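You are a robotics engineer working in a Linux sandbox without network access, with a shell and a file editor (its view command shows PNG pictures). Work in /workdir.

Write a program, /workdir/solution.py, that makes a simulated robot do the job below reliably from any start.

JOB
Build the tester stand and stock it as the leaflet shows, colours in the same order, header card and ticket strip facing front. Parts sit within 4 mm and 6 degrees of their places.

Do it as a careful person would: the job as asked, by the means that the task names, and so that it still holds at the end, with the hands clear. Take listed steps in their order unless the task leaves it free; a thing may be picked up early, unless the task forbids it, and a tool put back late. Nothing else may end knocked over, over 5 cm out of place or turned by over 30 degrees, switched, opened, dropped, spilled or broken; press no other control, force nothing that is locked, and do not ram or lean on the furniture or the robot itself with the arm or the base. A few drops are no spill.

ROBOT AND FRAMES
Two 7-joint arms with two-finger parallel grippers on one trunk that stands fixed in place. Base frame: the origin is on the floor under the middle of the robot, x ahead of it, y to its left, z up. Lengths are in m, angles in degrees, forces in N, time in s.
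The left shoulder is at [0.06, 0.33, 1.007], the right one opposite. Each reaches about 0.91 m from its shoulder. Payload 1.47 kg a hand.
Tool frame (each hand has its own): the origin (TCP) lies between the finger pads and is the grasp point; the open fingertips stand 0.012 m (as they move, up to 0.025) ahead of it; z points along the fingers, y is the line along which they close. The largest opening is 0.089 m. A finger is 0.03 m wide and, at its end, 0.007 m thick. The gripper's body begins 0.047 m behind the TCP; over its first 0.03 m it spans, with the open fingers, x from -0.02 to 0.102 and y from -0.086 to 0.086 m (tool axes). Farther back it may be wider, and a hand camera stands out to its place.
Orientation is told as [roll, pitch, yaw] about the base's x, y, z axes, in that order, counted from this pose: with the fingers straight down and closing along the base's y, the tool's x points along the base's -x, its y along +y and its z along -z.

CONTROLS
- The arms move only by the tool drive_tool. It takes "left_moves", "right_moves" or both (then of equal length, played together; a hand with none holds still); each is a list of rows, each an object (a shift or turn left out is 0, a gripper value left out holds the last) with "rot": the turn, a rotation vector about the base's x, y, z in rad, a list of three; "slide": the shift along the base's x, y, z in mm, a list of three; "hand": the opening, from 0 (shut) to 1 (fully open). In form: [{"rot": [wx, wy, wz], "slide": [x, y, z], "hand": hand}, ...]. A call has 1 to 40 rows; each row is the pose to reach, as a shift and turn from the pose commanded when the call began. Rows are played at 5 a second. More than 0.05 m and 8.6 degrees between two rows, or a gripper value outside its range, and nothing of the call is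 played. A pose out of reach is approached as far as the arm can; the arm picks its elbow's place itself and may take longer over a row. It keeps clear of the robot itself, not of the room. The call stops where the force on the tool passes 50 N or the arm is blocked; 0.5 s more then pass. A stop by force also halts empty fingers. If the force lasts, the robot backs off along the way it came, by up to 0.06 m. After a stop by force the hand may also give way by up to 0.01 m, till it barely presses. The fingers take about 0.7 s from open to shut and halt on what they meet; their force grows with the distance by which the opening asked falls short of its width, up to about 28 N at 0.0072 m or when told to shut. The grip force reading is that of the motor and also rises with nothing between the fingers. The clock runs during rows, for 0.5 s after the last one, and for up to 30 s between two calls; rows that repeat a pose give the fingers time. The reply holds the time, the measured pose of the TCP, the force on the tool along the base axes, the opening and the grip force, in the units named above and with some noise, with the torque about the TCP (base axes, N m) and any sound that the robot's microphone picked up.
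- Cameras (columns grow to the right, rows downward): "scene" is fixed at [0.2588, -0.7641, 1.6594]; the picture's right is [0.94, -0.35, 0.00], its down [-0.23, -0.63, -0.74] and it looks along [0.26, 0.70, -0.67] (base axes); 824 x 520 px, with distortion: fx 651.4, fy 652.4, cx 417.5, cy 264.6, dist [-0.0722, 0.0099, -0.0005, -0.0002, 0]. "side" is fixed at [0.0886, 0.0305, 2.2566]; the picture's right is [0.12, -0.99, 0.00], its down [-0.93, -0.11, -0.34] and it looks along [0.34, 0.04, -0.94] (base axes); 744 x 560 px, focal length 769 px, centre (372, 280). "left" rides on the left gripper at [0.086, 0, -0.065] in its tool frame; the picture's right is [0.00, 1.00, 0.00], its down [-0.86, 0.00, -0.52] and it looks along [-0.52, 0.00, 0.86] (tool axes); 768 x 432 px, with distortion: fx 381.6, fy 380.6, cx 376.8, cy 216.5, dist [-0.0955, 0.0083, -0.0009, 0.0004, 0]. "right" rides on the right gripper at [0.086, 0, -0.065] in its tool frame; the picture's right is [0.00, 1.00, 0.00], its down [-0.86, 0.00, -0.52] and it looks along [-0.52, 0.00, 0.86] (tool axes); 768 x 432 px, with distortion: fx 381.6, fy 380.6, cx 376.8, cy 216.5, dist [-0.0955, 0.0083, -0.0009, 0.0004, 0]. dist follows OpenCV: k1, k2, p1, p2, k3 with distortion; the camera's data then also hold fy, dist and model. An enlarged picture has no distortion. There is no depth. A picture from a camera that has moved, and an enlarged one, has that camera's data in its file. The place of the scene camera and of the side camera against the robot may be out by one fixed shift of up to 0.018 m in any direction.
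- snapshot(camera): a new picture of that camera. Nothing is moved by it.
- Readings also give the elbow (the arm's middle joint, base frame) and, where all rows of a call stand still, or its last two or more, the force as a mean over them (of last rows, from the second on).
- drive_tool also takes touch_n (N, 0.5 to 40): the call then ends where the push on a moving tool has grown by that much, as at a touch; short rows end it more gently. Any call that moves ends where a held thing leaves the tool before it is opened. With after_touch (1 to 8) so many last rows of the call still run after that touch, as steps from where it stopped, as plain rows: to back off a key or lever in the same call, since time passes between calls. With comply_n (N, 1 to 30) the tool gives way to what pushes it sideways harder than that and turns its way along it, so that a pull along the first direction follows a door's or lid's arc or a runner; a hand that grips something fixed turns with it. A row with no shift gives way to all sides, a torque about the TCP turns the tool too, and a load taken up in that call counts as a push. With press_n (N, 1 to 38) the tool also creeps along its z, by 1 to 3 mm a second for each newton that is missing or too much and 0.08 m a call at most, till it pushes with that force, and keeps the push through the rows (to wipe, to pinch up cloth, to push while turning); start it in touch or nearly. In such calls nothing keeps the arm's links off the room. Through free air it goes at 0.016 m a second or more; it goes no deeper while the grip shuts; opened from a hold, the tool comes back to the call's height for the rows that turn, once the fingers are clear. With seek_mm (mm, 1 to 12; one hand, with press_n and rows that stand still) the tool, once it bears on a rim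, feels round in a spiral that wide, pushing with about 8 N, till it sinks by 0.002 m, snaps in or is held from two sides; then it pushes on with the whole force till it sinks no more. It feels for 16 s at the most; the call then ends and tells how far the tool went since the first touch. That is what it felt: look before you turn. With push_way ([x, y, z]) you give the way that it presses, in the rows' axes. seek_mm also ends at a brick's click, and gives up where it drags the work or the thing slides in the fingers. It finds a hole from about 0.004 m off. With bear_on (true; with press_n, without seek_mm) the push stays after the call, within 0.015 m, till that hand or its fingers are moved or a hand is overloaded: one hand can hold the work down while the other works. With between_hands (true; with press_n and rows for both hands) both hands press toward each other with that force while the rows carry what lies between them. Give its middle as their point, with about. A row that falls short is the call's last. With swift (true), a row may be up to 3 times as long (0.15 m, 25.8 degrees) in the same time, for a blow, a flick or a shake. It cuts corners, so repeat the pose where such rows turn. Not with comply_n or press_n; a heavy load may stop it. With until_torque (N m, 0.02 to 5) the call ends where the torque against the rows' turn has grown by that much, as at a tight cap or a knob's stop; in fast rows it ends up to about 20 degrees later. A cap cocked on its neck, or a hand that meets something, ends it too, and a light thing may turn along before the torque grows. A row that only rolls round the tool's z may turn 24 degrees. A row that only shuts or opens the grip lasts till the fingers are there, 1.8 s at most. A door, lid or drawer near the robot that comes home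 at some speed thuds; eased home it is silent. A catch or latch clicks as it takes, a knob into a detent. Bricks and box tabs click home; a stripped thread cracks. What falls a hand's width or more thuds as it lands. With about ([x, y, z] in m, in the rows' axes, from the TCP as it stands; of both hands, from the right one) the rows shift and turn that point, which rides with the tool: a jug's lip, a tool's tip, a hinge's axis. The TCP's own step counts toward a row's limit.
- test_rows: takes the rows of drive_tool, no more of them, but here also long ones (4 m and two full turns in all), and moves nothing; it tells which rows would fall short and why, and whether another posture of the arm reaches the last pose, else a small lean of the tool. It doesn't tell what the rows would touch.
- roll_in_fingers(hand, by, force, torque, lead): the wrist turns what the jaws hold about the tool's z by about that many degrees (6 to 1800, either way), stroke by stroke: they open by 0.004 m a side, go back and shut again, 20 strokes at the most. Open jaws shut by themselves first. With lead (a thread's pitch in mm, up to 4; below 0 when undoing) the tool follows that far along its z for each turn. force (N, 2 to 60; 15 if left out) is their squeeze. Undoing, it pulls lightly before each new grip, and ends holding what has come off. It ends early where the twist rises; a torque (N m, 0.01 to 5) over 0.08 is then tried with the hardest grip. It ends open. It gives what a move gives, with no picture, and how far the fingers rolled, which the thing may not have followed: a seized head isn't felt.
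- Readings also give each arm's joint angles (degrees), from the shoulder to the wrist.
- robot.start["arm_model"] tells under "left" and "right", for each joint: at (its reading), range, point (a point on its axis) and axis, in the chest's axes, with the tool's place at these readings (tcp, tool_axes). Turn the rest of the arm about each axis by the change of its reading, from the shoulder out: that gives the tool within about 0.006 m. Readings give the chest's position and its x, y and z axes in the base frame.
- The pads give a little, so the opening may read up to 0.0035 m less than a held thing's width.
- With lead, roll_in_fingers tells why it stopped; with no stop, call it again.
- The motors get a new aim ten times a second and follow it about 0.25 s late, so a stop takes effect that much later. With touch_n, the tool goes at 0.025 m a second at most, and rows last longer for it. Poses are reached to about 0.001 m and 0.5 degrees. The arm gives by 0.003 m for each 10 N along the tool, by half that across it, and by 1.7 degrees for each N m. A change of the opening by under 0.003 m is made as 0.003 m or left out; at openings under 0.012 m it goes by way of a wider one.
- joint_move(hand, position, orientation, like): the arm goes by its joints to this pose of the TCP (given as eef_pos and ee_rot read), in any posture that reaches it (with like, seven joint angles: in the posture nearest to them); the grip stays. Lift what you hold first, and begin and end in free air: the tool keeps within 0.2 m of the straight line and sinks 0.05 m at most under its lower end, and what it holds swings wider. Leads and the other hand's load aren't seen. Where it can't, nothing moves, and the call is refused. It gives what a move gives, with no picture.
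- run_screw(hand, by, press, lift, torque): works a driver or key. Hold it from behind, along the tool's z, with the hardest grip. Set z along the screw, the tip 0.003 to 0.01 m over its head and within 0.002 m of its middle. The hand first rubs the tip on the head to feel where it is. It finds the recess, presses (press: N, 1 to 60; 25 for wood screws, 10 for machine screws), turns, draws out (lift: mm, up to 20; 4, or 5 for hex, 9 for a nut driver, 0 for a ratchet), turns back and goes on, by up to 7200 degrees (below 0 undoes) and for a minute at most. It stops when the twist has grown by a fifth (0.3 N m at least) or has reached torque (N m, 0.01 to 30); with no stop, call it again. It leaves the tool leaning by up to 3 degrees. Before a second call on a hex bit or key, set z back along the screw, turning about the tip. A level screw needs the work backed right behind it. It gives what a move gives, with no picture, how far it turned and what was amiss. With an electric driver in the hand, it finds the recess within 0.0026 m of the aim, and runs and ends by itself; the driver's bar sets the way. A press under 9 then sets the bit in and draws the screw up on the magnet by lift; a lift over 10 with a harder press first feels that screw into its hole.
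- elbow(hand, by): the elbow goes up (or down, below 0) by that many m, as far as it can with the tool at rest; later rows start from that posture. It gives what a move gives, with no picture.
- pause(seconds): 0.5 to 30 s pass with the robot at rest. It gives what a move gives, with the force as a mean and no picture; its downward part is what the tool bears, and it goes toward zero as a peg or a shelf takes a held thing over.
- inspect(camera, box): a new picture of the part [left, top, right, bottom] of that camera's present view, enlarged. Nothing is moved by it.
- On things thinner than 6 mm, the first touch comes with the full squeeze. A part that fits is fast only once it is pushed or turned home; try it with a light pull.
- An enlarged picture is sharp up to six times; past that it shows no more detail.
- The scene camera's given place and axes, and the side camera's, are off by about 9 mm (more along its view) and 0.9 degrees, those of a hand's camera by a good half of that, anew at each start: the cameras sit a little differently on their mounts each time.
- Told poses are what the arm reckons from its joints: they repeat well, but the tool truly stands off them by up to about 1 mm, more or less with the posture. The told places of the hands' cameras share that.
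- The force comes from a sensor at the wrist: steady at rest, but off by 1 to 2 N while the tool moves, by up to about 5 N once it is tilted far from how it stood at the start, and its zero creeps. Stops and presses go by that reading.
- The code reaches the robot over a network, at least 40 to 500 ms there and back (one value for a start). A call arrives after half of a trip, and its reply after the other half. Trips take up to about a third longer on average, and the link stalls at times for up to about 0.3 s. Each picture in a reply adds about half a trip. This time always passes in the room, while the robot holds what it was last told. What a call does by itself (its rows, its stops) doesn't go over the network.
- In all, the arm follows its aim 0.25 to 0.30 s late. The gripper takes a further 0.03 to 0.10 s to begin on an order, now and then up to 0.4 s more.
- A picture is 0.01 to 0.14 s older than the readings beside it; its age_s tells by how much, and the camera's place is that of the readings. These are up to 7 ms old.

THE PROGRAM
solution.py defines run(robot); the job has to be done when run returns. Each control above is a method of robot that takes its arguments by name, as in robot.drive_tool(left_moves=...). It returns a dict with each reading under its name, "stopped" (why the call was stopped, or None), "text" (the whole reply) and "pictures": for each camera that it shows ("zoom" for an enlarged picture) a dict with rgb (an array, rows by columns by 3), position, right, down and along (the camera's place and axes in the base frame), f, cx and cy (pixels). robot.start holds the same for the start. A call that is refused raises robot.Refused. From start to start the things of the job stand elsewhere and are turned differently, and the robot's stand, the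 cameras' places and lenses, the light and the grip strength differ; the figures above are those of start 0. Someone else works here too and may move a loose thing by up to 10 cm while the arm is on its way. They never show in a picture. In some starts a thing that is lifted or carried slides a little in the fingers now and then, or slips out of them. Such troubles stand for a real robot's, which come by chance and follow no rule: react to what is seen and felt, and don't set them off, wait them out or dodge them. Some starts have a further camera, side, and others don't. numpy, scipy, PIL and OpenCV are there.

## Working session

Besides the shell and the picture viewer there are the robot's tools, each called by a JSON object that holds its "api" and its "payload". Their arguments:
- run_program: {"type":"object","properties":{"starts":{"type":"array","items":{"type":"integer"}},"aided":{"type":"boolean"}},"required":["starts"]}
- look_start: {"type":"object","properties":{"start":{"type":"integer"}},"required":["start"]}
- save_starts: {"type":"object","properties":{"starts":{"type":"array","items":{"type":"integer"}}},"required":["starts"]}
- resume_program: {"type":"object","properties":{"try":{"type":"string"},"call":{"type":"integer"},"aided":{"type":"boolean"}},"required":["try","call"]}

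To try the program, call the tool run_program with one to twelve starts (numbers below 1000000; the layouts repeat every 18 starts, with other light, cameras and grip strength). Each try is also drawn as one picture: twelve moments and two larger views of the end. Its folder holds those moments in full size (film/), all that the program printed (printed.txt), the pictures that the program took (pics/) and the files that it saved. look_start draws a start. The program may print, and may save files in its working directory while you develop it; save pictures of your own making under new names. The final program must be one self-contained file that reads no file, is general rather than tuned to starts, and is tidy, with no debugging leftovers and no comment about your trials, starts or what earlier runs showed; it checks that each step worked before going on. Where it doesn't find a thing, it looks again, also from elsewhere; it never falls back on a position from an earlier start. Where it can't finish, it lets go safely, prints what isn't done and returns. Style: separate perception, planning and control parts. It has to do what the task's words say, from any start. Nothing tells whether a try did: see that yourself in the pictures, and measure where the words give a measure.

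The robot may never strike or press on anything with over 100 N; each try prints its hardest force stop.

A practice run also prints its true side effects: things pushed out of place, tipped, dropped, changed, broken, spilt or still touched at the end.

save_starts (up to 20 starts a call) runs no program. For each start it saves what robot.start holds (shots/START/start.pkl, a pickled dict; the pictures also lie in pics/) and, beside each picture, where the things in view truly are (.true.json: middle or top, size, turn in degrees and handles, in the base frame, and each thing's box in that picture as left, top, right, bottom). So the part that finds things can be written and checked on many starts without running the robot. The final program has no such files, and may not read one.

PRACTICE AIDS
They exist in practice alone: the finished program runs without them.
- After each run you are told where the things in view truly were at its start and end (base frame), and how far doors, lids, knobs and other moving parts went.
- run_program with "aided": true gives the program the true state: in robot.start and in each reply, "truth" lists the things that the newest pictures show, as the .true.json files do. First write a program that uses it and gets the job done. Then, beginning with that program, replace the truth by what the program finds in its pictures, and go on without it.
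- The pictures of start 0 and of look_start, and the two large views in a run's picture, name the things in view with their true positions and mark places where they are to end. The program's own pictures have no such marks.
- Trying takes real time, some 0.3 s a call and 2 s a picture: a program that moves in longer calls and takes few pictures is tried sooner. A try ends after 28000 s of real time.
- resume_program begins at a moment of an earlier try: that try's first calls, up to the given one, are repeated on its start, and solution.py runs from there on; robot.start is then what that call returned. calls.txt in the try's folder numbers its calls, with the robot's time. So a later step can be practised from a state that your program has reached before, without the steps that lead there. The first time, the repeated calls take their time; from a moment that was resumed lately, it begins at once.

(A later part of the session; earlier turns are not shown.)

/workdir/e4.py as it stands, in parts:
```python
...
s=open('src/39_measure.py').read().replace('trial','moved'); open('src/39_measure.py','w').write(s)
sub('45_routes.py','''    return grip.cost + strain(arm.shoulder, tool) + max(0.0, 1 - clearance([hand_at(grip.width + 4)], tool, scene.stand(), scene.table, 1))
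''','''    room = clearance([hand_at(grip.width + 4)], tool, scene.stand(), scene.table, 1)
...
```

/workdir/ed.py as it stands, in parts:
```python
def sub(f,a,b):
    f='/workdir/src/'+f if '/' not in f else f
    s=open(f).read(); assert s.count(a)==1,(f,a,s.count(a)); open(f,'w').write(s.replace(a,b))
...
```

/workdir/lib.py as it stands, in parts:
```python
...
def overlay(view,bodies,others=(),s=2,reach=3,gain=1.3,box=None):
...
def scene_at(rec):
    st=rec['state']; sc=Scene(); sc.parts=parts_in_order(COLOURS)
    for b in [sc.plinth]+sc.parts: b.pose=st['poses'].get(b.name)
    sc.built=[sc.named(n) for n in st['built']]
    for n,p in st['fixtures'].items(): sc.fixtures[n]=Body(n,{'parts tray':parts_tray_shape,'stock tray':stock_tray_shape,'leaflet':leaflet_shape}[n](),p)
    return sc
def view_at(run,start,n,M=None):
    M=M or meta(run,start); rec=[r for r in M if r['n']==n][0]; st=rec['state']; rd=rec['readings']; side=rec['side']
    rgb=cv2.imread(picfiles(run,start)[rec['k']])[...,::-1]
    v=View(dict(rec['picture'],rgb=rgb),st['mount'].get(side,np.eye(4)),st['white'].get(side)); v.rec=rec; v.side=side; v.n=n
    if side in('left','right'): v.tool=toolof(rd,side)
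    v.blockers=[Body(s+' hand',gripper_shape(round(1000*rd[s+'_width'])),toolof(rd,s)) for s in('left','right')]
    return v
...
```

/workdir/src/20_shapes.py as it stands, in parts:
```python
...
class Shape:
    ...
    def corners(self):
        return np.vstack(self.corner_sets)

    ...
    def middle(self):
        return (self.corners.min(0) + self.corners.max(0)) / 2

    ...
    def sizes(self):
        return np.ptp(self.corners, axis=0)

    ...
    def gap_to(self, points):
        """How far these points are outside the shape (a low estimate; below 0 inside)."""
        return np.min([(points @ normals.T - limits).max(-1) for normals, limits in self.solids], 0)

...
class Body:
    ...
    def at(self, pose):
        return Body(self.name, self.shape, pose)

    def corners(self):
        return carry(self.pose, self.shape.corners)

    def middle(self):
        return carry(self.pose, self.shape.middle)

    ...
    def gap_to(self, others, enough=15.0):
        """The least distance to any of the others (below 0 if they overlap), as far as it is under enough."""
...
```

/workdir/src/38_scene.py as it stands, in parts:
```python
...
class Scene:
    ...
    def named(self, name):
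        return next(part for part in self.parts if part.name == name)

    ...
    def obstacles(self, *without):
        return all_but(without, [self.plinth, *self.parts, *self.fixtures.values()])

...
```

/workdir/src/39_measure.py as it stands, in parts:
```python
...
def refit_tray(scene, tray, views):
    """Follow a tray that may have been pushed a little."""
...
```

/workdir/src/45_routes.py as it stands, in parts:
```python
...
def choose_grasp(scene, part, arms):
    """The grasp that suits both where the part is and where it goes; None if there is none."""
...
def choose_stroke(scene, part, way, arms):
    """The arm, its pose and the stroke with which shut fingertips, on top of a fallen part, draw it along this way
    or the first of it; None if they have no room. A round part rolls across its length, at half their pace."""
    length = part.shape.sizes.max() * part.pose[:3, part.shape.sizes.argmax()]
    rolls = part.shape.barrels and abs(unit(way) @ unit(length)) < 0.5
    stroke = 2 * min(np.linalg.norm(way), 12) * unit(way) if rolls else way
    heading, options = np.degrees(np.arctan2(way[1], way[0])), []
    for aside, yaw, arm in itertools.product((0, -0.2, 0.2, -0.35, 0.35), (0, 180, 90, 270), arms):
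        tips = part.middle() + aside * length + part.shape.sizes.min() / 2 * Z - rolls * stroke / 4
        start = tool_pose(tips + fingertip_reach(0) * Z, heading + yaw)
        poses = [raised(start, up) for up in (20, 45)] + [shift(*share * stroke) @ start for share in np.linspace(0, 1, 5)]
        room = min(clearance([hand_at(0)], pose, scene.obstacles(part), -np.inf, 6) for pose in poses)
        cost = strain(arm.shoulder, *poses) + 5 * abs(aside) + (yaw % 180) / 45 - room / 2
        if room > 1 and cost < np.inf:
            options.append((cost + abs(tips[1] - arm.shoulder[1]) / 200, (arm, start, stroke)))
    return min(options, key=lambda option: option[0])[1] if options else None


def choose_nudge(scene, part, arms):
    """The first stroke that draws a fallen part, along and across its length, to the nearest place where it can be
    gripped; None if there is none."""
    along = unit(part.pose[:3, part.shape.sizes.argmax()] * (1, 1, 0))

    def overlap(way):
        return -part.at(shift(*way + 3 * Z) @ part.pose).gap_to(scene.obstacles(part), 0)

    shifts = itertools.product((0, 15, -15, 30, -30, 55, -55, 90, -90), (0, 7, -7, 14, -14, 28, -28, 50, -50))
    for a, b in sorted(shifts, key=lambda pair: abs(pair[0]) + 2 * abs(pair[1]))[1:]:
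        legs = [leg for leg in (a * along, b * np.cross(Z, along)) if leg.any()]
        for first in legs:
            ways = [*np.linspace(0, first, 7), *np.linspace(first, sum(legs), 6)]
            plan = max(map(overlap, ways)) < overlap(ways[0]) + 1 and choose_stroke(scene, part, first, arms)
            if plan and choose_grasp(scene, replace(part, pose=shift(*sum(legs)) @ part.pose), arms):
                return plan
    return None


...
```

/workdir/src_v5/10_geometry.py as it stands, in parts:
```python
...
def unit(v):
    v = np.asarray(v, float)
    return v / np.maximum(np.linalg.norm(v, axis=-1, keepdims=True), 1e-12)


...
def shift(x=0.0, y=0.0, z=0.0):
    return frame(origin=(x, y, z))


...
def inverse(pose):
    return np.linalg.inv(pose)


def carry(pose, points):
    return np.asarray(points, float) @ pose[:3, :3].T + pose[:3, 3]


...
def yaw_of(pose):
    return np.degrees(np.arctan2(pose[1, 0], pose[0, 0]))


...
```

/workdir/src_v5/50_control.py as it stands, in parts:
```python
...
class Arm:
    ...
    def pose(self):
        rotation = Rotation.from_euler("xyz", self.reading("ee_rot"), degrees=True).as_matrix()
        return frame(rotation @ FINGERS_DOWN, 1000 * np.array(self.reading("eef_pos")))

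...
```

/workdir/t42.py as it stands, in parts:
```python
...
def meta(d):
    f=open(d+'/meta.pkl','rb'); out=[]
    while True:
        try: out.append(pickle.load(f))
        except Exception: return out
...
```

```bash
cd /workdir && cat t53.py lib.py ed.py build.sh exp.py mk.sh; cat src/20_shapes.py
```

```text
from lib import *
import time
class A:
    def __init__(s,sign): s.sign=sign; s.shoulder=np.array([60.,330*sign,1007.]); s.side='left' if sign>0 else 'right'
arms=[A(1),A(-1)]
if __name__=='__main__':
  M=meta(31,125); rec=[r for r in M if r['n']==597][0]; sc=scene_at(rec); p=sc.named('blue balm')
  print(sc.fixtures['stock tray'].pose[:3,3],yaw_of(sc.fixtures['stock tray'].pose),sc.named('ticket strip').pose[:3,3],yaw_of(sc.named('ticket strip').pose))
  t=time.time(); print(choose_grasp(sc,p,arms),time.time()-t)
  sc.fixtures['stock tray'].pose=flat(622,-336,sc.table,-96); sc.named('ticket strip').pose=flat(622,-336,sc.table+4,-96)
  print(carry(inverse(sc.fixtures['stock tray'].pose),p.middle()))
  t=time.time(); g=choose_grasp(sc,p,arms); print(g and (g.grip.cost,g.opening,lean_of(g.pose@g.approach)),time.time()-t)
  ims=[]
  for n in (551,555,564,566):
    try: v=view_at(31,125,n,M)
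    except Exception as e: print(n,e); continue
    ims.append((255*(v.rgb[...,::-1]/255)**(1/1.4)).astype(np.uint8))
  montage(ims,'view/a.png',2,1.0,[551,555,564,566])
"""offline: exec the source parts"""
import glob,pickle,sys,os
for _f in sorted(glob.glob('/workdir/src/*.py')):
    exec(compile(open(_f).read(),_f,'exec'))
np.set_printoptions(precision=2,suppress=True,linewidth=160)
def overlay(view,bodies,others=(),s=2,reach=3,gain=1.3,box=None):
    im=(255*(view.rgb[...,::-1]/255)**(1/gain)).astype(np.uint8)
    im=cv2.resize(im,None,fx=s,fy=s,interpolation=cv2.INTER_CUBIC)
    for b in bodies:
        P,n,c=visible_edges(view,b,list(bodies)+list(others))
        if not len(P): continue
        off=find_edges(view,P,n,c,reach); uv=(view.project(P)+.5)*s-.5
        for q,o in zip(uv,off):
            col=(255,0,255) if np.isnan(o) else (0,255,0) if abs(o)<.5 else (0,255,255) if abs(o)<1 else (0,0,255)
            cv2.circle(im,(int(q[0]*16),int(q[1]*16)),14,col,-1,cv2.LINE_AA,4)
    if box: im=im[int(box[1]*s):int(box[3]*s),int(box[0]*s):int(box[2]*s)]
    return im
from montage import montage
def load(run,n):
    d=pickle.load(open(glob.glob(f'/workdir/runs/{run:03d}_*/c{n:04d}.pkl')[0],'rb')); return d
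def toolof(rd,side): return frame(Rotation.from_euler('xyz',rd[side+'_ee_rot'],degrees=True).as_matrix()@FINGERS_DOWN,1000*np.array(rd[side+'_eef_pos']))
def loadview(run,n,side=None,mount=None):
    d=load(run,n); name,pic=next(iter(d['pictures'].items())); rd=d['readings']
    if side is None: side=min(('left','right'),key=lambda s:np.linalg.norm(np.array(rd[s+'_eef_pos'])-pic['position']))
    v=View(pic,(d['mount'][side] if mount is None else mount) if name in('left','right','zoom') else np.eye(4)); v.side=side; v.data=d; v.tool=toolof(rd,side)
    v.blockers=[Body(s+' hand',gripper_shape(1000*rd[s+'_width']),toolof(rd,s)) for s in('left','right')]
    return v
def calls(run): return sorted(int(f[-8:-4]) for f in glob.glob(f'/workdir/runs/{run:03d}_*/c[0-9]*.pkl'))
def bgr(v): return v.rgb[...,::-1].astype(np.uint8).copy()
def rundir(run,start): return f'/workdir/runs/{run:03d}_start{start}'
def views_of(run,start,mount=None):
    out=[]
    for f in sorted(glob.glob(rundir(run,start)+'/c[0-9]*.pkl')):
        out.append(view_from(f,mount))
    return out
def view_from(f,mount=None):
    d=pickle.load(open(f,'rb')); name,pic=next(iter(d['pictures'].items())); rd=d['readings']
    side=min(('left','right'),key=lambda s:np.linalg.norm(np.array(rd[s+'_eef_pos'])-pic['position']))
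    v=View(pic,(d['mount'][side] if mount is None else mount[side])); v.side=side; v.data=d; v.tool=toolof(rd,side); v.n=int(f[-8:-4])
    v.blockers=[Body(s+' hand',gripper_shape(1000*rd[s+'_width']),toolof(rd,s)) for s in('left','right')]
    return v
def true_bodies(start):
    import json
    T={}
    for f in glob.glob(f'/workdir/shots/{start%18}/pics/*.true.json'):
        for t in json.load(open(f))['things']: T[(t['name'],round(t['centre'][1],2))]=t
    out=[]
    for (n,_),t in T.items():
        c=1000*np.array(t['centre']); pose=flat(c[0],c[1],1000*t['foot_top_z'][0],t['yaw'])
        if 'plinth' in n: b=Body('plinth',plinth_shape(),pose)
        elif 'side' in n: b=Body('side%d'%len(out),side_shape(),pose@turn(Z,-90))
        elif 'riser' in n: b=Body('riser',block_shape(180,34,33,'wood',20),pose)
        elif 'small' in n: b=Body('low shelf',shelf_shape(21.7),pose)
        elif 'large' in n: b=Body('high shelf',shelf_shape(28),pose)
        elif 'header' in n: b=Body('header',header_shape(),pose)
        elif 'strip' in n: b=Body('strip',block_shape(120,4,32,'gold',12),pose)
        elif 'bottle' in n: b=Body(n.split()[0]+' bottle',bottle_shape(n.split()[0]),pose)
        else: b=Body(n.split()[0]+' balm',balm_shape(n.split()[0]),pose)
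        out.append(b)
    return out
def meta(run,start):
    out=[]
    with open(rundir(run,start)+'/meta.pkl','rb') as f:
        while True:
            try: out.append(pickle.load(f))
            except Exception: break
    return out
def picfiles(run,start): return [f for f in sorted(glob.glob(rundir(run,start)+'/pics/*.png'),key=lambda f:int(os.path.basename(f).split('_')[0])) if not os.path.basename(f).startswith('000_')]
def scene_at(rec):
    st=rec['state']; sc=Scene(); sc.parts=parts_in_order(COLOURS)
    for b in [sc.plinth]+sc.parts: b.pose=st['poses'].get(b.name)
    sc.built=[sc.named(n) for n in st['built']]
    for n,p in st['fixtures'].items(): sc.fixtures[n]=Body(n,{'parts tray':parts_tray_shape,'stock tray':stock_tray_shape,'leaflet':leaflet_shape}[n](),p)
    return sc
def view_at(run,start,n,M=None):
    M=M or meta(run,start); rec=[r for r in M if r['n']==n][0]; st=rec['state']; rd=rec['readings']; side=rec['side']
    rgb=cv2.imread(picfiles(run,start)[rec['k']])[...,::-1]
    v=View(dict(rec['picture'],rgb=rgb),st['mount'].get(side,np.eye(4)),st['white'].get(side)); v.rec=rec; v.side=side; v.n=n
    if side in('left','right'): v.tool=toolof(rd,side)
    v.blockers=[Body(s+' hand',gripper_shape(round(1000*rd[s+'_width'])),toolof(rd,s)) for s in('left','right')]
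    return v
def show(run,start,ns,out='view/a.png',cols=2,over=True,s=1):
    M=meta(run,start); ims=[]
    for n in ns:
        v=view_at(run,start,n,M); later=[r for r in M if r['n']>n and 'k' not in r]; sc=scene_at(later[0] if later else v.rec)
        im=overlay(v,sc.things(),s=s) if over else bgr(v)
        if im.shape[0]>500*s: im=cv2.resize(im,None,fx=500*s/im.shape[0],fy=500*s/im.shape[0],interpolation=cv2.INTER_AREA)
        ims.append(im)
    montage(ims,out,cols,1.0,ns)
def regauge(run,start,n,name,reaches=(3,1.5,1),M=None):
    """n: number of the second picture of a gauge"""
    M=M or meta(run,start); V=[view_at(run,start,k,M) for k in (n-1,n)]; sc=scene_at(V[0].rec); part=sc.named(name)
    held=V[0].rec['state']['held'][V[0].side]
    sh=refit_stand(sc,V,reaches,part,V[0].tool@shift(z=PAD_MIDDLE) if held else None)
    return sc,part,V,sh
def crop(v,part,things,pad=25,h=480,over=True):
    px=v.project(part.corners()); lo=np.clip(px.min(0)-pad,0,v.size); hi=np.clip(px.max(0)+pad,0,v.size); s=h/(hi[1]-lo[1])
    s=min(s,760/(hi[0]-lo[0]))
    return overlay(v,things if over else [],s=s,box=(*lo,*hi),gain=1.2)
def sub(f,a,b):
    f='/workdir/src/'+f if '/' not in f else f
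    s=open(f).read(); assert s.count(a)==1,(f,a,s.count(a)); open(f,'w').write(s.replace(a,b))
def cut(f,a,b,new):
    """replace from the start of a up to the start of b (None: the end)"""
    f='/workdir/src/'+f if '/' not in f else f
    s=open(f).read(); assert s.count(a)==1,(f,a,s.count(a)); i=s.index(a); j=len(s) if b is None else s.index(b,i+1)
    open(f,'w').write(s[:i]+new+s[j:])
#!/bin/bash
# build.sh            -> final solution.py ; build.sh exp.py -> development build with that file appended
cd /workdir
if [ -z "$1" ]; then cat src/*.py > solution.py; elif [ "$1" = dev ]; then cat src/*.py devhook.py > solution.py; else cat src/*.py devhook.py "$@" > solution.py; fi
python3 -c "import ast;ast.parse(open('solution.py').read())" && wc -l solution.py


# experiment: let chosen parts fall once early in the carry, to practise the rescue
_MODE='MODE'
_drop={}
_call2=Rig.call
def _dropping_call(self,control,**kw):
    arm=_drop.get('arm')
    if arm is not None and control=='drive_tool' and arm.side+'_moves' in kw and arm.held is not None:
        k=_drop.pop('row'); _drop.pop('arm'); rows=kw[arm.side+'_moves'][:k+3]; name=arm.held.name
        rows=[dict(r,**({'hand':min(1,(arm.opening+10)/FULL_OPENING)} if i>=k else {})) for i,r in enumerate(rows)]
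        arm.note_hold(None); _call2(self,control,**{arm.side+'_moves':rows}); arm.aim=arm.pose
        log('DROPPED',name,'row',k)
        raise Trouble('dropped on purpose')
    return _call2(self,control,**kw)
Rig.call=_dropping_call
def _build(self):
    scene=self.scene; seed=int(abs(self.rig.readings['left_eef_pos'][0]*1e4+self.rig.readings['right_eef_pos'][1]*1e5))+SEED
    rng=np.random.default_rng(seed); pick=self.pick; seen=set()
    def dropping(part):
        arm=pick(part)
        if part.name not in seen and rng.random()<(0.35 if part.shape.barrels else 0.7): _drop.update(arm=arm,row=int(rng.integers(1,3)))
        seen.add(part.name)
        return arm
    self.pick=dropping
    self.persist(self.lookout.survey); self.persist(self.feel_level, scene.plinth); self.persist(self.bring_plinth, scene.plinth)
    for part in scene.parts:
        name=part.name
        if any(scene.named(n) not in scene.built for n,_ in part.anchors) or 'bottle' in name and scene.named('riser') not in scene.built: continue
        try: self.persist(lambda:self.install(part),part)
        except Trouble:
            log('GAVE UP',name)
            if self.rig.holder(): self.persist(lambda:self.set_down(self.rig.holder()))
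        if name=='riser': self.persist(self.draw_tray)
    self.mend()
Job.build=_build
#!/bin/bash
# mk.sh mode seed
sed "s/'MODE'/'$1'/; s/SEED/${2:-0}/" exp.py > /tmp/exp_now.py; ./build.sh /tmp/exp_now.py
# ======================================================================================
# Shapes: what the parts and the gripper look like
# ======================================================================================

# A cue is a mix of log R, G, B that is higher on a part than beside it.
CUES = {
    "white": (0.33, 0.34, 0.33), "teal": (-1.0, 0.4, 0.45), "wood": (1.0, -0.3, -0.7), "gold": (0.5, 0.4, -0.9),
    "red": (1.0, -0.6, -0.4), "yellow": (0.5, 0.4, -0.9), "green": (-0.5, 1.0, -0.5), "blue": (-0.9, 0.0, 0.9),
    "purple": (0.3, -1.0, 0.7), "dark": (-0.33, -0.34, -0.33),
}


def rows_of(*fields):
    return np.stack(np.broadcast_arrays(*fields), 1).astype(float)


class Shape:
    """Convex solids (for hiding and clearance), the edges by which a camera measures them, and for
    finding them: skin (points and their areas as normals, by colour) and halo (points just outside)."""

    SPACING = 2.0

    def __init__(self, colour=None):
        self.colour = colour
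        self.solids, self.corner_sets, self.barrels, self.skin = [], [], [], {}
        self.colours = set()
        self.edges = np.zeros((0, 6, 3))
        self.halo = np.zeros((0, 3, 3))

    @cached_property
    def corners(self):
        return np.vstack(self.corner_sets)

    @cached_property
    def middle(self):
        return (self.corners.min(0) + self.corners.max(0)) / 2

    @cached_property
    def sizes(self):
        return np.ptp(self.corners, axis=0)

    @property
    def stands_on_edge(self):
        return self.sizes[:2].min() < 8

    @cached_property
    def radius(self):
        return np.linalg.norm(self.corners - self.middle, axis=1).max()

    @cached_property
    def wires(self):
        """Points along the edges of the solids, for measuring clearances."""
        points = []
        for corners in self.corner_sets:
            box = [(k, k | bit) for k in range(8) for bit in (1, 2, 4) if not k & bit]
            for a, b in box if len(corners) == 8 else [(k, k + 12) for k in range(12)]:
                points.append(np.linspace(corners[a], corners[b], 2 + int(np.linalg.norm(corners[b] - corners[a]) / 6)))
        return np.vstack(points)

    def box(self, low, high, pose=np.eye(4)):
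        normals = np.vstack([np.eye(3), -np.eye(3)]) @ pose[:3, :3].T
        self.solids.append((normals, np.r_[high, np.negative(low)] + normals @ pose[:3, 3]))
        self.corner_sets.append(carry(pose, list(itertools.product(*zip(low, high)))))

    def cylinder(self, radius, low, high, colour):
        around = ring(12)
        self.solids.append((np.vstack([around, Z, -Z]), np.r_[[radius] * 12, high, -low]))
        self.corner_sets.append(np.vstack([around * radius + low * Z, around * radius + high * Z]))
        if colour == self.colour:
            self.barrels.append((radius, low, high))
        around, lean = ring(8), 0.42 * np.cross(Z, ring(8))
        heights = spots(low, high, 16)
        for z in heights:
            self.paint(colour, radius * around + z * Z, around * 0.79 * radius * (high - low) / len(heights))
            self.halo = np.concatenate([self.halo, rows_of((radius + 4) * around + z * Z, around + lean, around - lean)])

    def paint(self, colour, points, area):
        self.colours.add(colour)
        patch = rows_of(np.reshape(points, (-1, 3)), area)
        self.skin[colour] = np.concatenate([self.skin.get(colour, np.zeros((0, 2, 3))), patch])

    def painted_box(self, low, high, pitch):
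        self.box(low, high)
        lines = [spots(a, b, pitch) for a, b in zip(low, high)]
        for axis, (level, sign) in itertools.product(range(3), ((low, -1), (high, 1))):
            points = list(itertools.product(*lines[:axis], [level[axis]], *lines[axis + 1:]))
            area = np.delete(np.subtract(high, low), axis).prod() / len(points)
            self.paint(self.colour, points, sign * area * np.eye(3)[axis])

    def _add(self, points, tangent, face, wall, cue, rim):
        """An edge lies between a face and a wall. A rim (the wall's height) counts whenever its
        face is seen; other edges count only where they are part of the outline."""
        edges = rows_of(points, tangent, face, wall, CUES[cue], np.full(3, rim))
        self.edges = np.concatenate([self.edges, edges])
        if cue == self.colour:
            point, _, face, wall = edges[len(edges) % 12 // 2::12, :4].transpose(1, 0, 2)
            halo = rows_of(point + 2 * wall, face, -face) if rim else rows_of(point + 3.5 * (face + wall), face, wall)
            self.halo = np.concatenate([self.halo, halo])

    def line(self, a, b, face, wall, cue, rim=0.0):
        a, b = np.array(a, float), np.array(b, float)
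        length = np.linalg.norm(b - a)
        inset = min(1.5, length / 3)
        steps = np.linspace(inset, length - inset, max(2, int(length / self.SPACING)))[:, None]
        self._add(a + steps * unit(b - a), unit(b - a), face, wall, cue, rim)

    def loop(self, points, face, cue, rim=0.0):
        """The edges round a face, which lies to the left of them when seen from outside."""
        for a, b in zip(points, np.roll(points, -1, 0)):
            self.line(a, b, face, unit(np.cross(np.subtract(b, a), face)), cue, rim)

    def opening(self, xs, ys, z, depth):
        self.loop([(xs[0], ys[0], z), (xs[0], ys[1], z), (xs[1], ys[1], z), (xs[1], ys[0], z)], Z, "white", depth)

    def circle(self, centre, radius, face, cue, depth=0.0):
        """The end of a cylinder or, with a depth, the rim of a hole."""
        out = ring(int(2 * np.pi * radius / 1.5))
        self._add(centre + radius * out, np.cross(Z, out), face, -out if depth else out, cue, depth)

    def band(self, radius, z, away):
        """The line round a cylinder where the shape's colour ends; it is absent toward away."""
        out = ring(int(2 * np.pi * radius / 1.5))
        edges = rows_of(radius * out + z * Z, np.cross(Z, out), out, away, CUES[self.colour], np.full(3, 1e-3))
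        self.edges = np.concatenate([self.edges, edges])

    def prism(self, outline, through):
        """All outline edges of a polygon that is drawn out along a vector."""
        outline, through = np.array(outline, float), np.array(through, float)
        self.loop(outline + through, unit(through), self.colour)
        self.loop(outline[::-1], -unit(through), self.colour)
        walls = unit(np.cross(np.roll(outline, -1, 0) - outline, through))
        for corner, before, after in zip(outline, np.roll(walls, 1, 0), walls):
            if np.cross(before, after) @ through > 0:
                self.line(corner, corner + through, before, after, self.colour)

    def edges_seen_from(self, eye):
        """The edges, with the outlines of the round parts as they appear from this point."""
        found = [self.edges]
        away = np.hypot(eye[0], eye[1])
        for (radius, low, high), sign in itertools.product(self.barrels, (-1, 1)):
            if away > radius + 4:
                heights = np.arange(low + 1.5, high - 1, self.SPACING)[:, None]
                angle = np.arctan2(eye[1], eye[0]) + sign * np.arccos(radius / away)
                out = np.array([np.cos(angle), np.sin(angle), 0])
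                lean = 0.3 * np.cross(Z, out)
                found.append(rows_of(radius * out + heights * Z, Z, out + lean, out - lean, CUES[self.colour], np.zeros(3)))
        return np.concatenate(found)

    def gap_to(self, points):
        """How far these points are outside the shape (a low estimate; below 0 inside)."""
        return np.min([(points @ normals.T - limits).max(-1) for normals, limits in self.solids], 0)

    def first_hits(self, eye, rays, margin):
        """At what multiple of its length each ray from the eye enters the shape (infinite if it misses)."""
        hits = np.full(len(rays), np.inf)
        for normals, limits in self.solids:
            room = limits + margin - normals @ eye
            if room.min() > 0:
                continue
            rate = rays @ normals.T
            at = room / np.where(np.abs(rate) < 1e-9, 1e-9, rate)
            enter = np.where(rate <= -1e-9, at, 0).max(1)
            leave = np.where(rate > -1e-9, at, np.inf).min(1)
            hits = np.where(enter < leave, np.minimum(hits, enter), hits)
        return hits


class Body:
    """A shape at a pose."""

    def __init__(self, name, shape, pose):
        self.name, self.shape, self.pose = name, shape, pose

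    def at(self, pose):
        return Body(self.name, self.shape, pose)

    def corners(self):
        return carry(self.pose, self.shape.corners)

    def middle(self):
        return carry(self.pose, self.shape.middle)

    def top(self):
        return self.corners()[:, 2].max()

    def gap_to(self, others, enough=15.0):
        """The least distance to any of the others (below 0 if they overlap), as far as it is under enough."""
        gap, middle = enough, self.middle()
        for other in others:
            if np.linalg.norm(other.middle() - middle) < self.shape.radius + other.shape.radius + gap:
                for solid, wired in ((self, other), (other, self)):
                    points = carry(inverse(solid.pose) @ wired.pose, wired.shape.wires)
                    corners = solid.shape.corners
                    points = points[((points > corners.min(0) - enough) & (points < corners.max(0) + enough)).all(1)]
                    if len(points):
                        gap = min(gap, solid.shape.gap_to(points).min())
        return gap


def free_lengths(eye, sights, bodies, margin):
    """How far these sight lines (unit vectors) run from the eye before they meet one of the bodies."""
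    lengths = np.full(len(sights), np.inf)
    for body in bodies:
        offset = body.middle() - eye
        near = offset @ offset - np.maximum(sights @ offset, 0) ** 2 < (body.shape.radius + 3) ** 2
        if near.any():
            back = inverse(body.pose)
            hits = body.shape.first_hits(carry(back, eye), sights[near] @ back[:3, :3].T, margin)
            lengths[near] = np.minimum(lengths[near], hits)
    return lengths


def unhidden(eye, points, bodies, margin=1.5):
    """Which of the points are seen from the eye, past the bodies."""
    return free_lengths(eye, unit(points - eye), bodies, margin) >= np.linalg.norm(points - eye, axis=1)
```

```bash
cd /workdir && python3 - <<'E'
from ed import *
sub('45_routes.py',"rolls = part.shape.barrels and abs(unit(way) @ unit(length)) < 0.5","rolls = bool(part.shape.barrels) and abs(unit(way) @ unit(length)) < 0.5")
E
cat > t57.py <<'E'
from t53 import *
run,st,n,name=31,125,596,'blue balm'
M=meta(run,st); sc=scene_at([r for r in M if r['n']>n][0]); part=sc.named(name); scene=sc
ns=[r['n'] for r in M if r['n']<=n and 'k' in r][-3:]; V=[view_at(run,st,k,M) for k in ns]
tr=sc.fixtures['stock tray']; refit_tray(sc,tr,V)
T=inverse(tr.pose)
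print('tray',tr.pose[:3,3],yaw_of(tr.pose), tr.shape.corners.min(0), tr.shape.corners.max(0))
for b in [part]+sc.obstacles(part):
    c=carry(T,b.corners())
    if np.linalg.norm(b.middle()-part.middle())<200: print(b.name,c.min(0),c.max(0))
along = unit(part.pose[:3, part.shape.sizes.argmax()] * (1, 1, 0))
print('along in tray',T[:3,:3]@along)
def overlap(way): return -part.at(shift(*way + 3 * Z) @ part.pose).gap_to(scene.obstacles(part), 0)
for a in (0, 15, -15, 30, -30, 55, -55):
    print(a,[ (b,round(overlap(a*along+b*np.cross(Z,along)),1), bool(choose_grasp(scene, replace(part, pose=shift(*a*along+b*np.cross(Z,along)) @ part.pose), arms))) for b in (0,7,-7,14,-14)], a and bool(choose_stroke(scene,part,a*along,arms)))
im=overlay(V[-1],[part,tr,sc.named('ticket strip')],s=2,gain=1.4); cv2.imwrite('view/a.png',im)
E
python3 t57.py
```

```text
tray [ 622.18 -329.91  740.56] -96.1074059079042 [-130.  -34.    0.] [130. 156.  18.]
blue balm [-90.63 -28.56   2.41] [-22.11  -8.34  24.15]
green balm [-116.64   48.12    6.14] [-61.06  69.67  73.09]
red balm [-68.17  45.4    4.32] [-22.04  67.64  74.46]
ticket strip [-54.64  -2.71   2.55] [65.38  6.16 34.89]
stock tray [-130.  -34.    0.] [130. 156.  18.]
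along in tray [ 1. -0.  0.]
0 [(0, 0, False), (7, np.float64(5.5), False), (-7, np.float64(4.5), True), (14, np.float64(7.3), True), (-14, np.float64(8.5), True)] 0
15 [(0, 0, False), (7, np.float64(5.3), False), (-7, np.float64(4.6), True), (14, np.float64(7.1), False), (-14, np.float64(8.6), True)] True
-15 [(0, 0, False), (7, np.float64(5.6), False), (-7, np.float64(4.4), True), (14, np.float64(7.3), True), (-14, np.float64(8.4), True)] True
30 [(0, 0, False), (7, np.float64(4.8), False), (-7, np.float64(4.7), True), (14, np.float64(5.8), False), (-14, np.float64(8.6), True)] True
-30 [(0, 0, False), (7, 0, False), (-7, np.float64(4.4), True), (14, np.float64(2.4), True), (-14, np.float64(8.5), True)] True
55 [(0, 0, False), (7, np.float64(2.9), False), (-7, np.float64(4.8), True), (14, np.float64(3.0), False), (-14, np.float64(8.8), True)] True
-55 [(0, np.float64(7.6), False), (7, np.float64(8.5), False), (-7, np.float64(6.7), False), (14, np.float64(8.9), False), (-14, np.float64(8.6), True)] True
```

View /workdir/view/a.png

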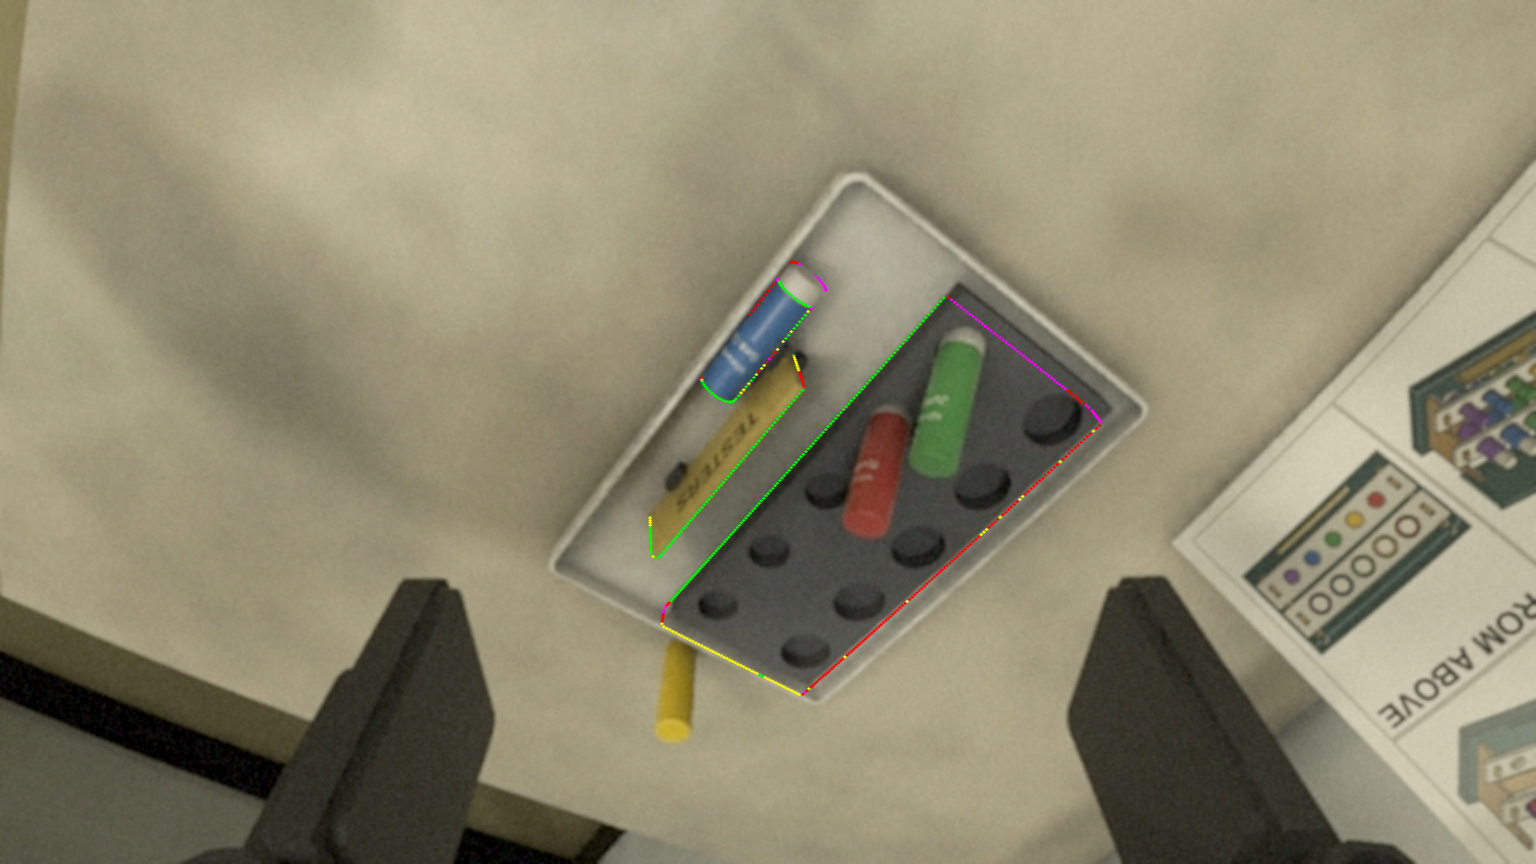

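```bash
cd /workdir && python3 - <<'E'
from ed import *
sub('45_routes.py',"""    shifts = itertools.product((0, 15, -15, 30, -30, 55, -55, 90, -90), (0, 7, -7, 14, -14, 28, -28, 50, -50))
""","""    shifts = itertools.product(*(np.r_[0, steps, np.negative(steps)] for steps in ((12, 24, 36, 55, 90), (6, 12, 18, 30, 50))))
""")
E
time python3 t56.py; cat src/50_control.py src/55_moving.py
```

```text
31 125 blue balm [ 610. -272.  754.] tilt 92 ('right', array([ 4., 36.,  0.])) 0.3 5.5
22 0 ticket strip [ 564. -111.  747.] tilt 4 grasp 0.2 0.0
22 0 header card [463. 442. 755.] tilt 72 grasp 0.1 0.0
22 3 ticket strip [ 557. -210.  754.] tilt 127 None 0.1 8.7
24 0 blue bottle [817. -68. 754.] tilt 90 None 0.3 21.6
24 0 green bottle [ 851. -145.  754.] tilt 90 grasp 0.3 0.0
24 0 yellow bottle [767. -44. 754.] tilt 90 grasp 0.5 0.0
24 1 right side [666. 419. 774.] tilt 70 grasp 0.0 0.0
24 13 left side [711. 396. 799.] tilt 8 grasp 0.1 0.0
24 15 right side [664. 419. 774.] tilt 71 grasp 0.0 0.0
24 6 left side [660. 519. 772.] tilt 76 grasp 0.0 0.0
24 8 left side [662. 288. 772.] tilt 74 grasp 0.0 0.0
25 1 ticket strip [ 572. -220.  752.] tilt 120 None 0.1 2.4
25 13 yellow bottle [482. 186. 752.] tilt 90 None 0.8 37.3
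25 13 red bottle [ 651. -153.  770.] tilt 90 ('right', array([  5., -11.,   0.])) 0.5 2.2
25 8 green balm [ 593. -157.  756.] tilt 90 ('right', array([-4., 11.,  0.])) 0.4 0.4
25 8 ticket strip [ 511. -189.  743.] tilt 90 ('right', array([-12.,   0.,  -0.])) 0.1 2.9
# ======================================================================================
# Control: the arms, the grippers and their cameras
# ======================================================================================

TOUCH = 4.5


class Trouble(Exception):
    """A step did not work."""


class Arm:
    """One arm: its readings, the pose last commanded (aim), what it holds and its camera."""

    def __init__(self, rig, side):
        self.rig, self.side, self.sign = rig, side, 1 if side == "left" else -1
        self.shoulder = np.array([60.0, 330.0 * self.sign, 1007.0])
        self.aim, self.readings_in_aim = self.pose, 1
        self.held, self.in_hand, self.hold, self.held_width = None, None, None, 0.0
        self.mount, self.white = np.eye(4), None
        self.lens = View(rig.readings["pictures"][side])
        self.camera = inverse(self.pose) @ self.lens.told

    def reading(self, name):
        return self.rig.readings[f"{self.side}_{name}"]

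    @property
    def pose(self):
        rotation = Rotation.from_euler("xyz", self.reading("ee_rot"), degrees=True).as_matrix()
        return frame(rotation @ FINGERS_DOWN, 1000 * np.array(self.reading("eef_pos")))

    @property
    def opening(self):
        return 1000 * self.reading("width")

    def body(self):
        return Body(self.side + " hand", gripper_shape(round(self.opening)), self.pose)

    def winding(self):
        """How far the wrist is wound, with the sign that its last joint shows near the stop."""
        joint = self.reading("joint angles")[6] * self.sign
        return joint + wrap(winding(self.shoulder, self.aim) - joint)

    def note_hold(self, part):
        """From now on the part moves with the hand (None: nothing does)."""
        self.held, self.in_hand = part, None if part is None else inverse(self.pose) @ part.pose

    def take(self, body, hold, width):
        """Shut the fingers on a body of this width."""
        self.grip(0)
        if not -3.6 < self.opening - width < 3.0 or self.opening < 1 or distance(self.pose, self.aim) > 5:
            raise Trouble(f"the {body.name} was missed")
        self.note_hold(body)
        self.hold, self.held_width = hold, self.opening

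    def let_go(self, spare):
        self.note_hold(None)
        self.grip(self.opening + spare)

    def check_hold(self, stopped=None):
        if self.held is not None and (self.opening < self.held_width - 2 or "left the tool" in (stopped or "")):
            name = self.held.name
            self.note_hold(None)
            raise Trouble(f"the {name} slipped out of the fingers")

    def _row(self, pose, opening):
        row = {"slide": (pose[:3, 3] - self.aim[:3, 3]).tolist(), "rot": rotvec_between(self.aim, pose).tolist()}
        if opening is not None:
            row["hand"] = float(np.clip(opening / FULL_OPENING, 0, 1))
        return row

    def play(self, poses, opening=None, leeway=0.0, **options):
        """Run through these poses, one a row, to within the leeway of the last.
        Returns why it was stopped early, or None."""
        goal, stopped, short = poses[-1], None, False
        while poses and not stopped and not short:
            count = 1
            while count < min(len(poses), 40) and angle_between(self.aim, poses[count]) < 170:
                count += 1
            batch, poses = poses[:count], poses[count:]
            rows = {self.side + "_moves": [self._row(pose, opening) for pose in batch]}
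            stopped = self.rig.call("drive_tool", **rows, **options)["stopped"]
            pressed, resting = "press_n" in options, batch[-1] is self.aim
            off_aim = distance(self.pose, batch[-1]) > 5 or angle_between(self.pose, batch[-1]) > 3
            short = off_aim and not (stopped or pressed or resting)
            if stopped and "touch_n" in options:
                self.aim, self.readings_in_aim = nearest_on([self.aim] + batch, self.pose), 2
            elif stopped or short or pressed:
                self.aim, self.readings_in_aim = self.pose, 1
            else:
                self.aim = batch[-1]
        if self.held is not None:
            self.held.pose = self.pose @ self.in_hand
        for arm in self.rig.arms:
            arm.check_hold(stopped if arm is self else None)
        if short and distance(self.pose, goal) >= leeway:
            raise Trouble(f"the {self.side} arm fell short")
        return stopped

    def line_to(self, *goals, step=40.0):
        poses, start, wound = [], self.aim, self.winding()
        for goal in goals:
            leg, wound = path(self.shoulder, start, goal, wound, step)
            poses, start = poses + leg, goal
        return poses + [start]

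    def move(self, *goals, opening=None, step=40.0):
        """Go through free air, in straight lines, to each of the goals. A wide open hand is out to look, and
        may stop a little short. The joints stick a little, so the tool scatters round the commanded pose;
        the mean of the readings keeps the aim true to that."""
        looking = self.held is None and (opening or self.opening) > FULL_OPENING - 3
        stopped = self.play(self.line_to(*goals, step=step), opening, leeway=30 * looking)
        if stopped:
            raise Trouble(f"the {self.side} arm was stopped: {stopped}")
        self.readings_in_aim = min(self.readings_in_aim + 1, 8)
        self.aim = between(self.aim, self.pose, 1 / self.readings_in_aim)

    def feel_to(self, *goals, force=TOUCH, step=5.0):
        """Go slowly to each of the goals; returns whether a touch ended the move."""
        return bool(self.play(self.line_to(*goals, step=step), touch_n=force))

    def grip(self, opening):
        self.play([self.aim], opening)

    def aim_at(self, points, pad):
        return self.look(self.box_round(points, pad))

    def box_round(self, points, pad):
        """The part of the camera's view (left, top, right, bottom) that shows the points and a pad (mm) round them."""
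        self.lens.pose = self.pose @ self.camera @ self.mount
        pixels, pad = self.lens.project(points), pad * self.lens.scale_at(points).mean()
        return np.clip([pixels.min(0) - pad, pixels.max(0) + pad], 0, self.lens.size).ravel()

    def look(self, box=None):
        """A picture of the hand's camera, or an enlarged part of its view."""
        if box is None:
            picture = self.rig.call("snapshot", camera=self.side)["pictures"][self.side]
        else:
            picture = self.rig.call("inspect", camera=self.side, box=[int(edge) for edge in box])["pictures"]["zoom"]
        view = View(picture, self.mount, self.white)
        view.blockers = [arm.body() for arm in self.rig.arms]
        return view


class Rig:
    """The robot with its latest readings."""

    def __init__(self, robot):
        self.robot, self.readings = robot, robot.start
        self.arms = self.left, self.right = Arm(self, "left"), Arm(self, "right")

    def other(self, arm):
        return self.right if arm is self.left else self.left

    def holder(self):
        return next((arm for arm in self.arms if arm.held is not None), None)

    def call(self, control, **arguments):
        try:
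            reply = getattr(self.robot, control)(**arguments)
        except self.robot.Refused as refusal:
            raise Trouble(f"{control} was refused: {refusal}") from refusal
        if "left_eef_pos" in reply:
            self.readings = reply
        return reply




def overview(y, x=560):
    """High over the table, with the camera looking about straight down."""
    return tool_pose((x, y, 1080), 180, -40)


class Mover:
    """Moves the arms round everything that is known."""

    def __init__(self, rig, scene):
        self.rig, self.scene = rig, scene

    def travel(self, arm, goal, opening=None):
        load = [hand_at(max(arm.opening, opening or 0))]
        load += [arm.held.at(arm.in_hand)] if arm.held else []
        waypoints = route(arm, goal, load, self.scene.obstacles(arm.held) + [self.rig.other(arm).body()], self.scene.table)
        if waypoints is None:
            raise Trouble(f"there is no free way for the {arm.side} hand")
        if opening is not None and opening > arm.opening + 3 and len(waypoints) > 1:
            arm.move(waypoints.pop(0))
        arm.move(*waypoints, opening=opening)

    def park(self, arm, beyond=0.0):
        """Take the hand out to its own side, well beyond this y."""
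        y = arm.sign * np.clip(arm.sign * beyond + 260, 380, 620)
        if arm.held:
            goal = tool_pose((450, y, 980), swing_and_yaw(arm.aim)[1])
            if distance(arm.aim, goal) > 5:
                self.travel(arm, goal if strain(arm.shoulder, goal) < 1 else tool_pose(goal[:3, 3], -90 * arm.sign))
        elif distance(arm.aim, overview(y)) > 5:
            self.travel(arm, overview(y), FULL_OPENING)

    def make_room(self, arm, place):
        """Get the other hand out of the way if it is near this place or beyond it."""
        other = self.rig.other(arm)
        if other.sign * (other.aim[1, 3] - place[1]) < 200:
            self.park(other, place[1])

    def withdraw(self, arm):
        """Lift the hand gently out of whatever it is at."""
        if arm.held is None and 1 < arm.opening < 75 and arm.reading("gripper_force") > 5:
            arm.grip(arm.opening + 10)
        load = [hand_at(arm.opening)] + ([arm.held.at(arm.in_hand)] if arm.held else [])
        for _ in range(4):
            if clearance(load, arm.aim, self.scene.obstacles(arm.held), self.scene.table + 60) >= MARGIN:
                return
            arm.feel_to(within_reach(arm.shoulder, raised(arm.aim, 35), FULL_STRETCH), force=12)

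    def get_clear(self):
        """Lift both hands and take them out to their sides. One may have to go before the other can."""
        for last in (False, True):
            for arm in sorted(self.rig.arms, key=lambda arm: -arm.sign * arm.aim[1, 3]):
                try:
                    self.withdraw(arm)
                    self.park(arm)
                except Trouble:
                    if last:
                        raise
real	1m35.714s
user	1m35.633s
sys	0m0.136s
```

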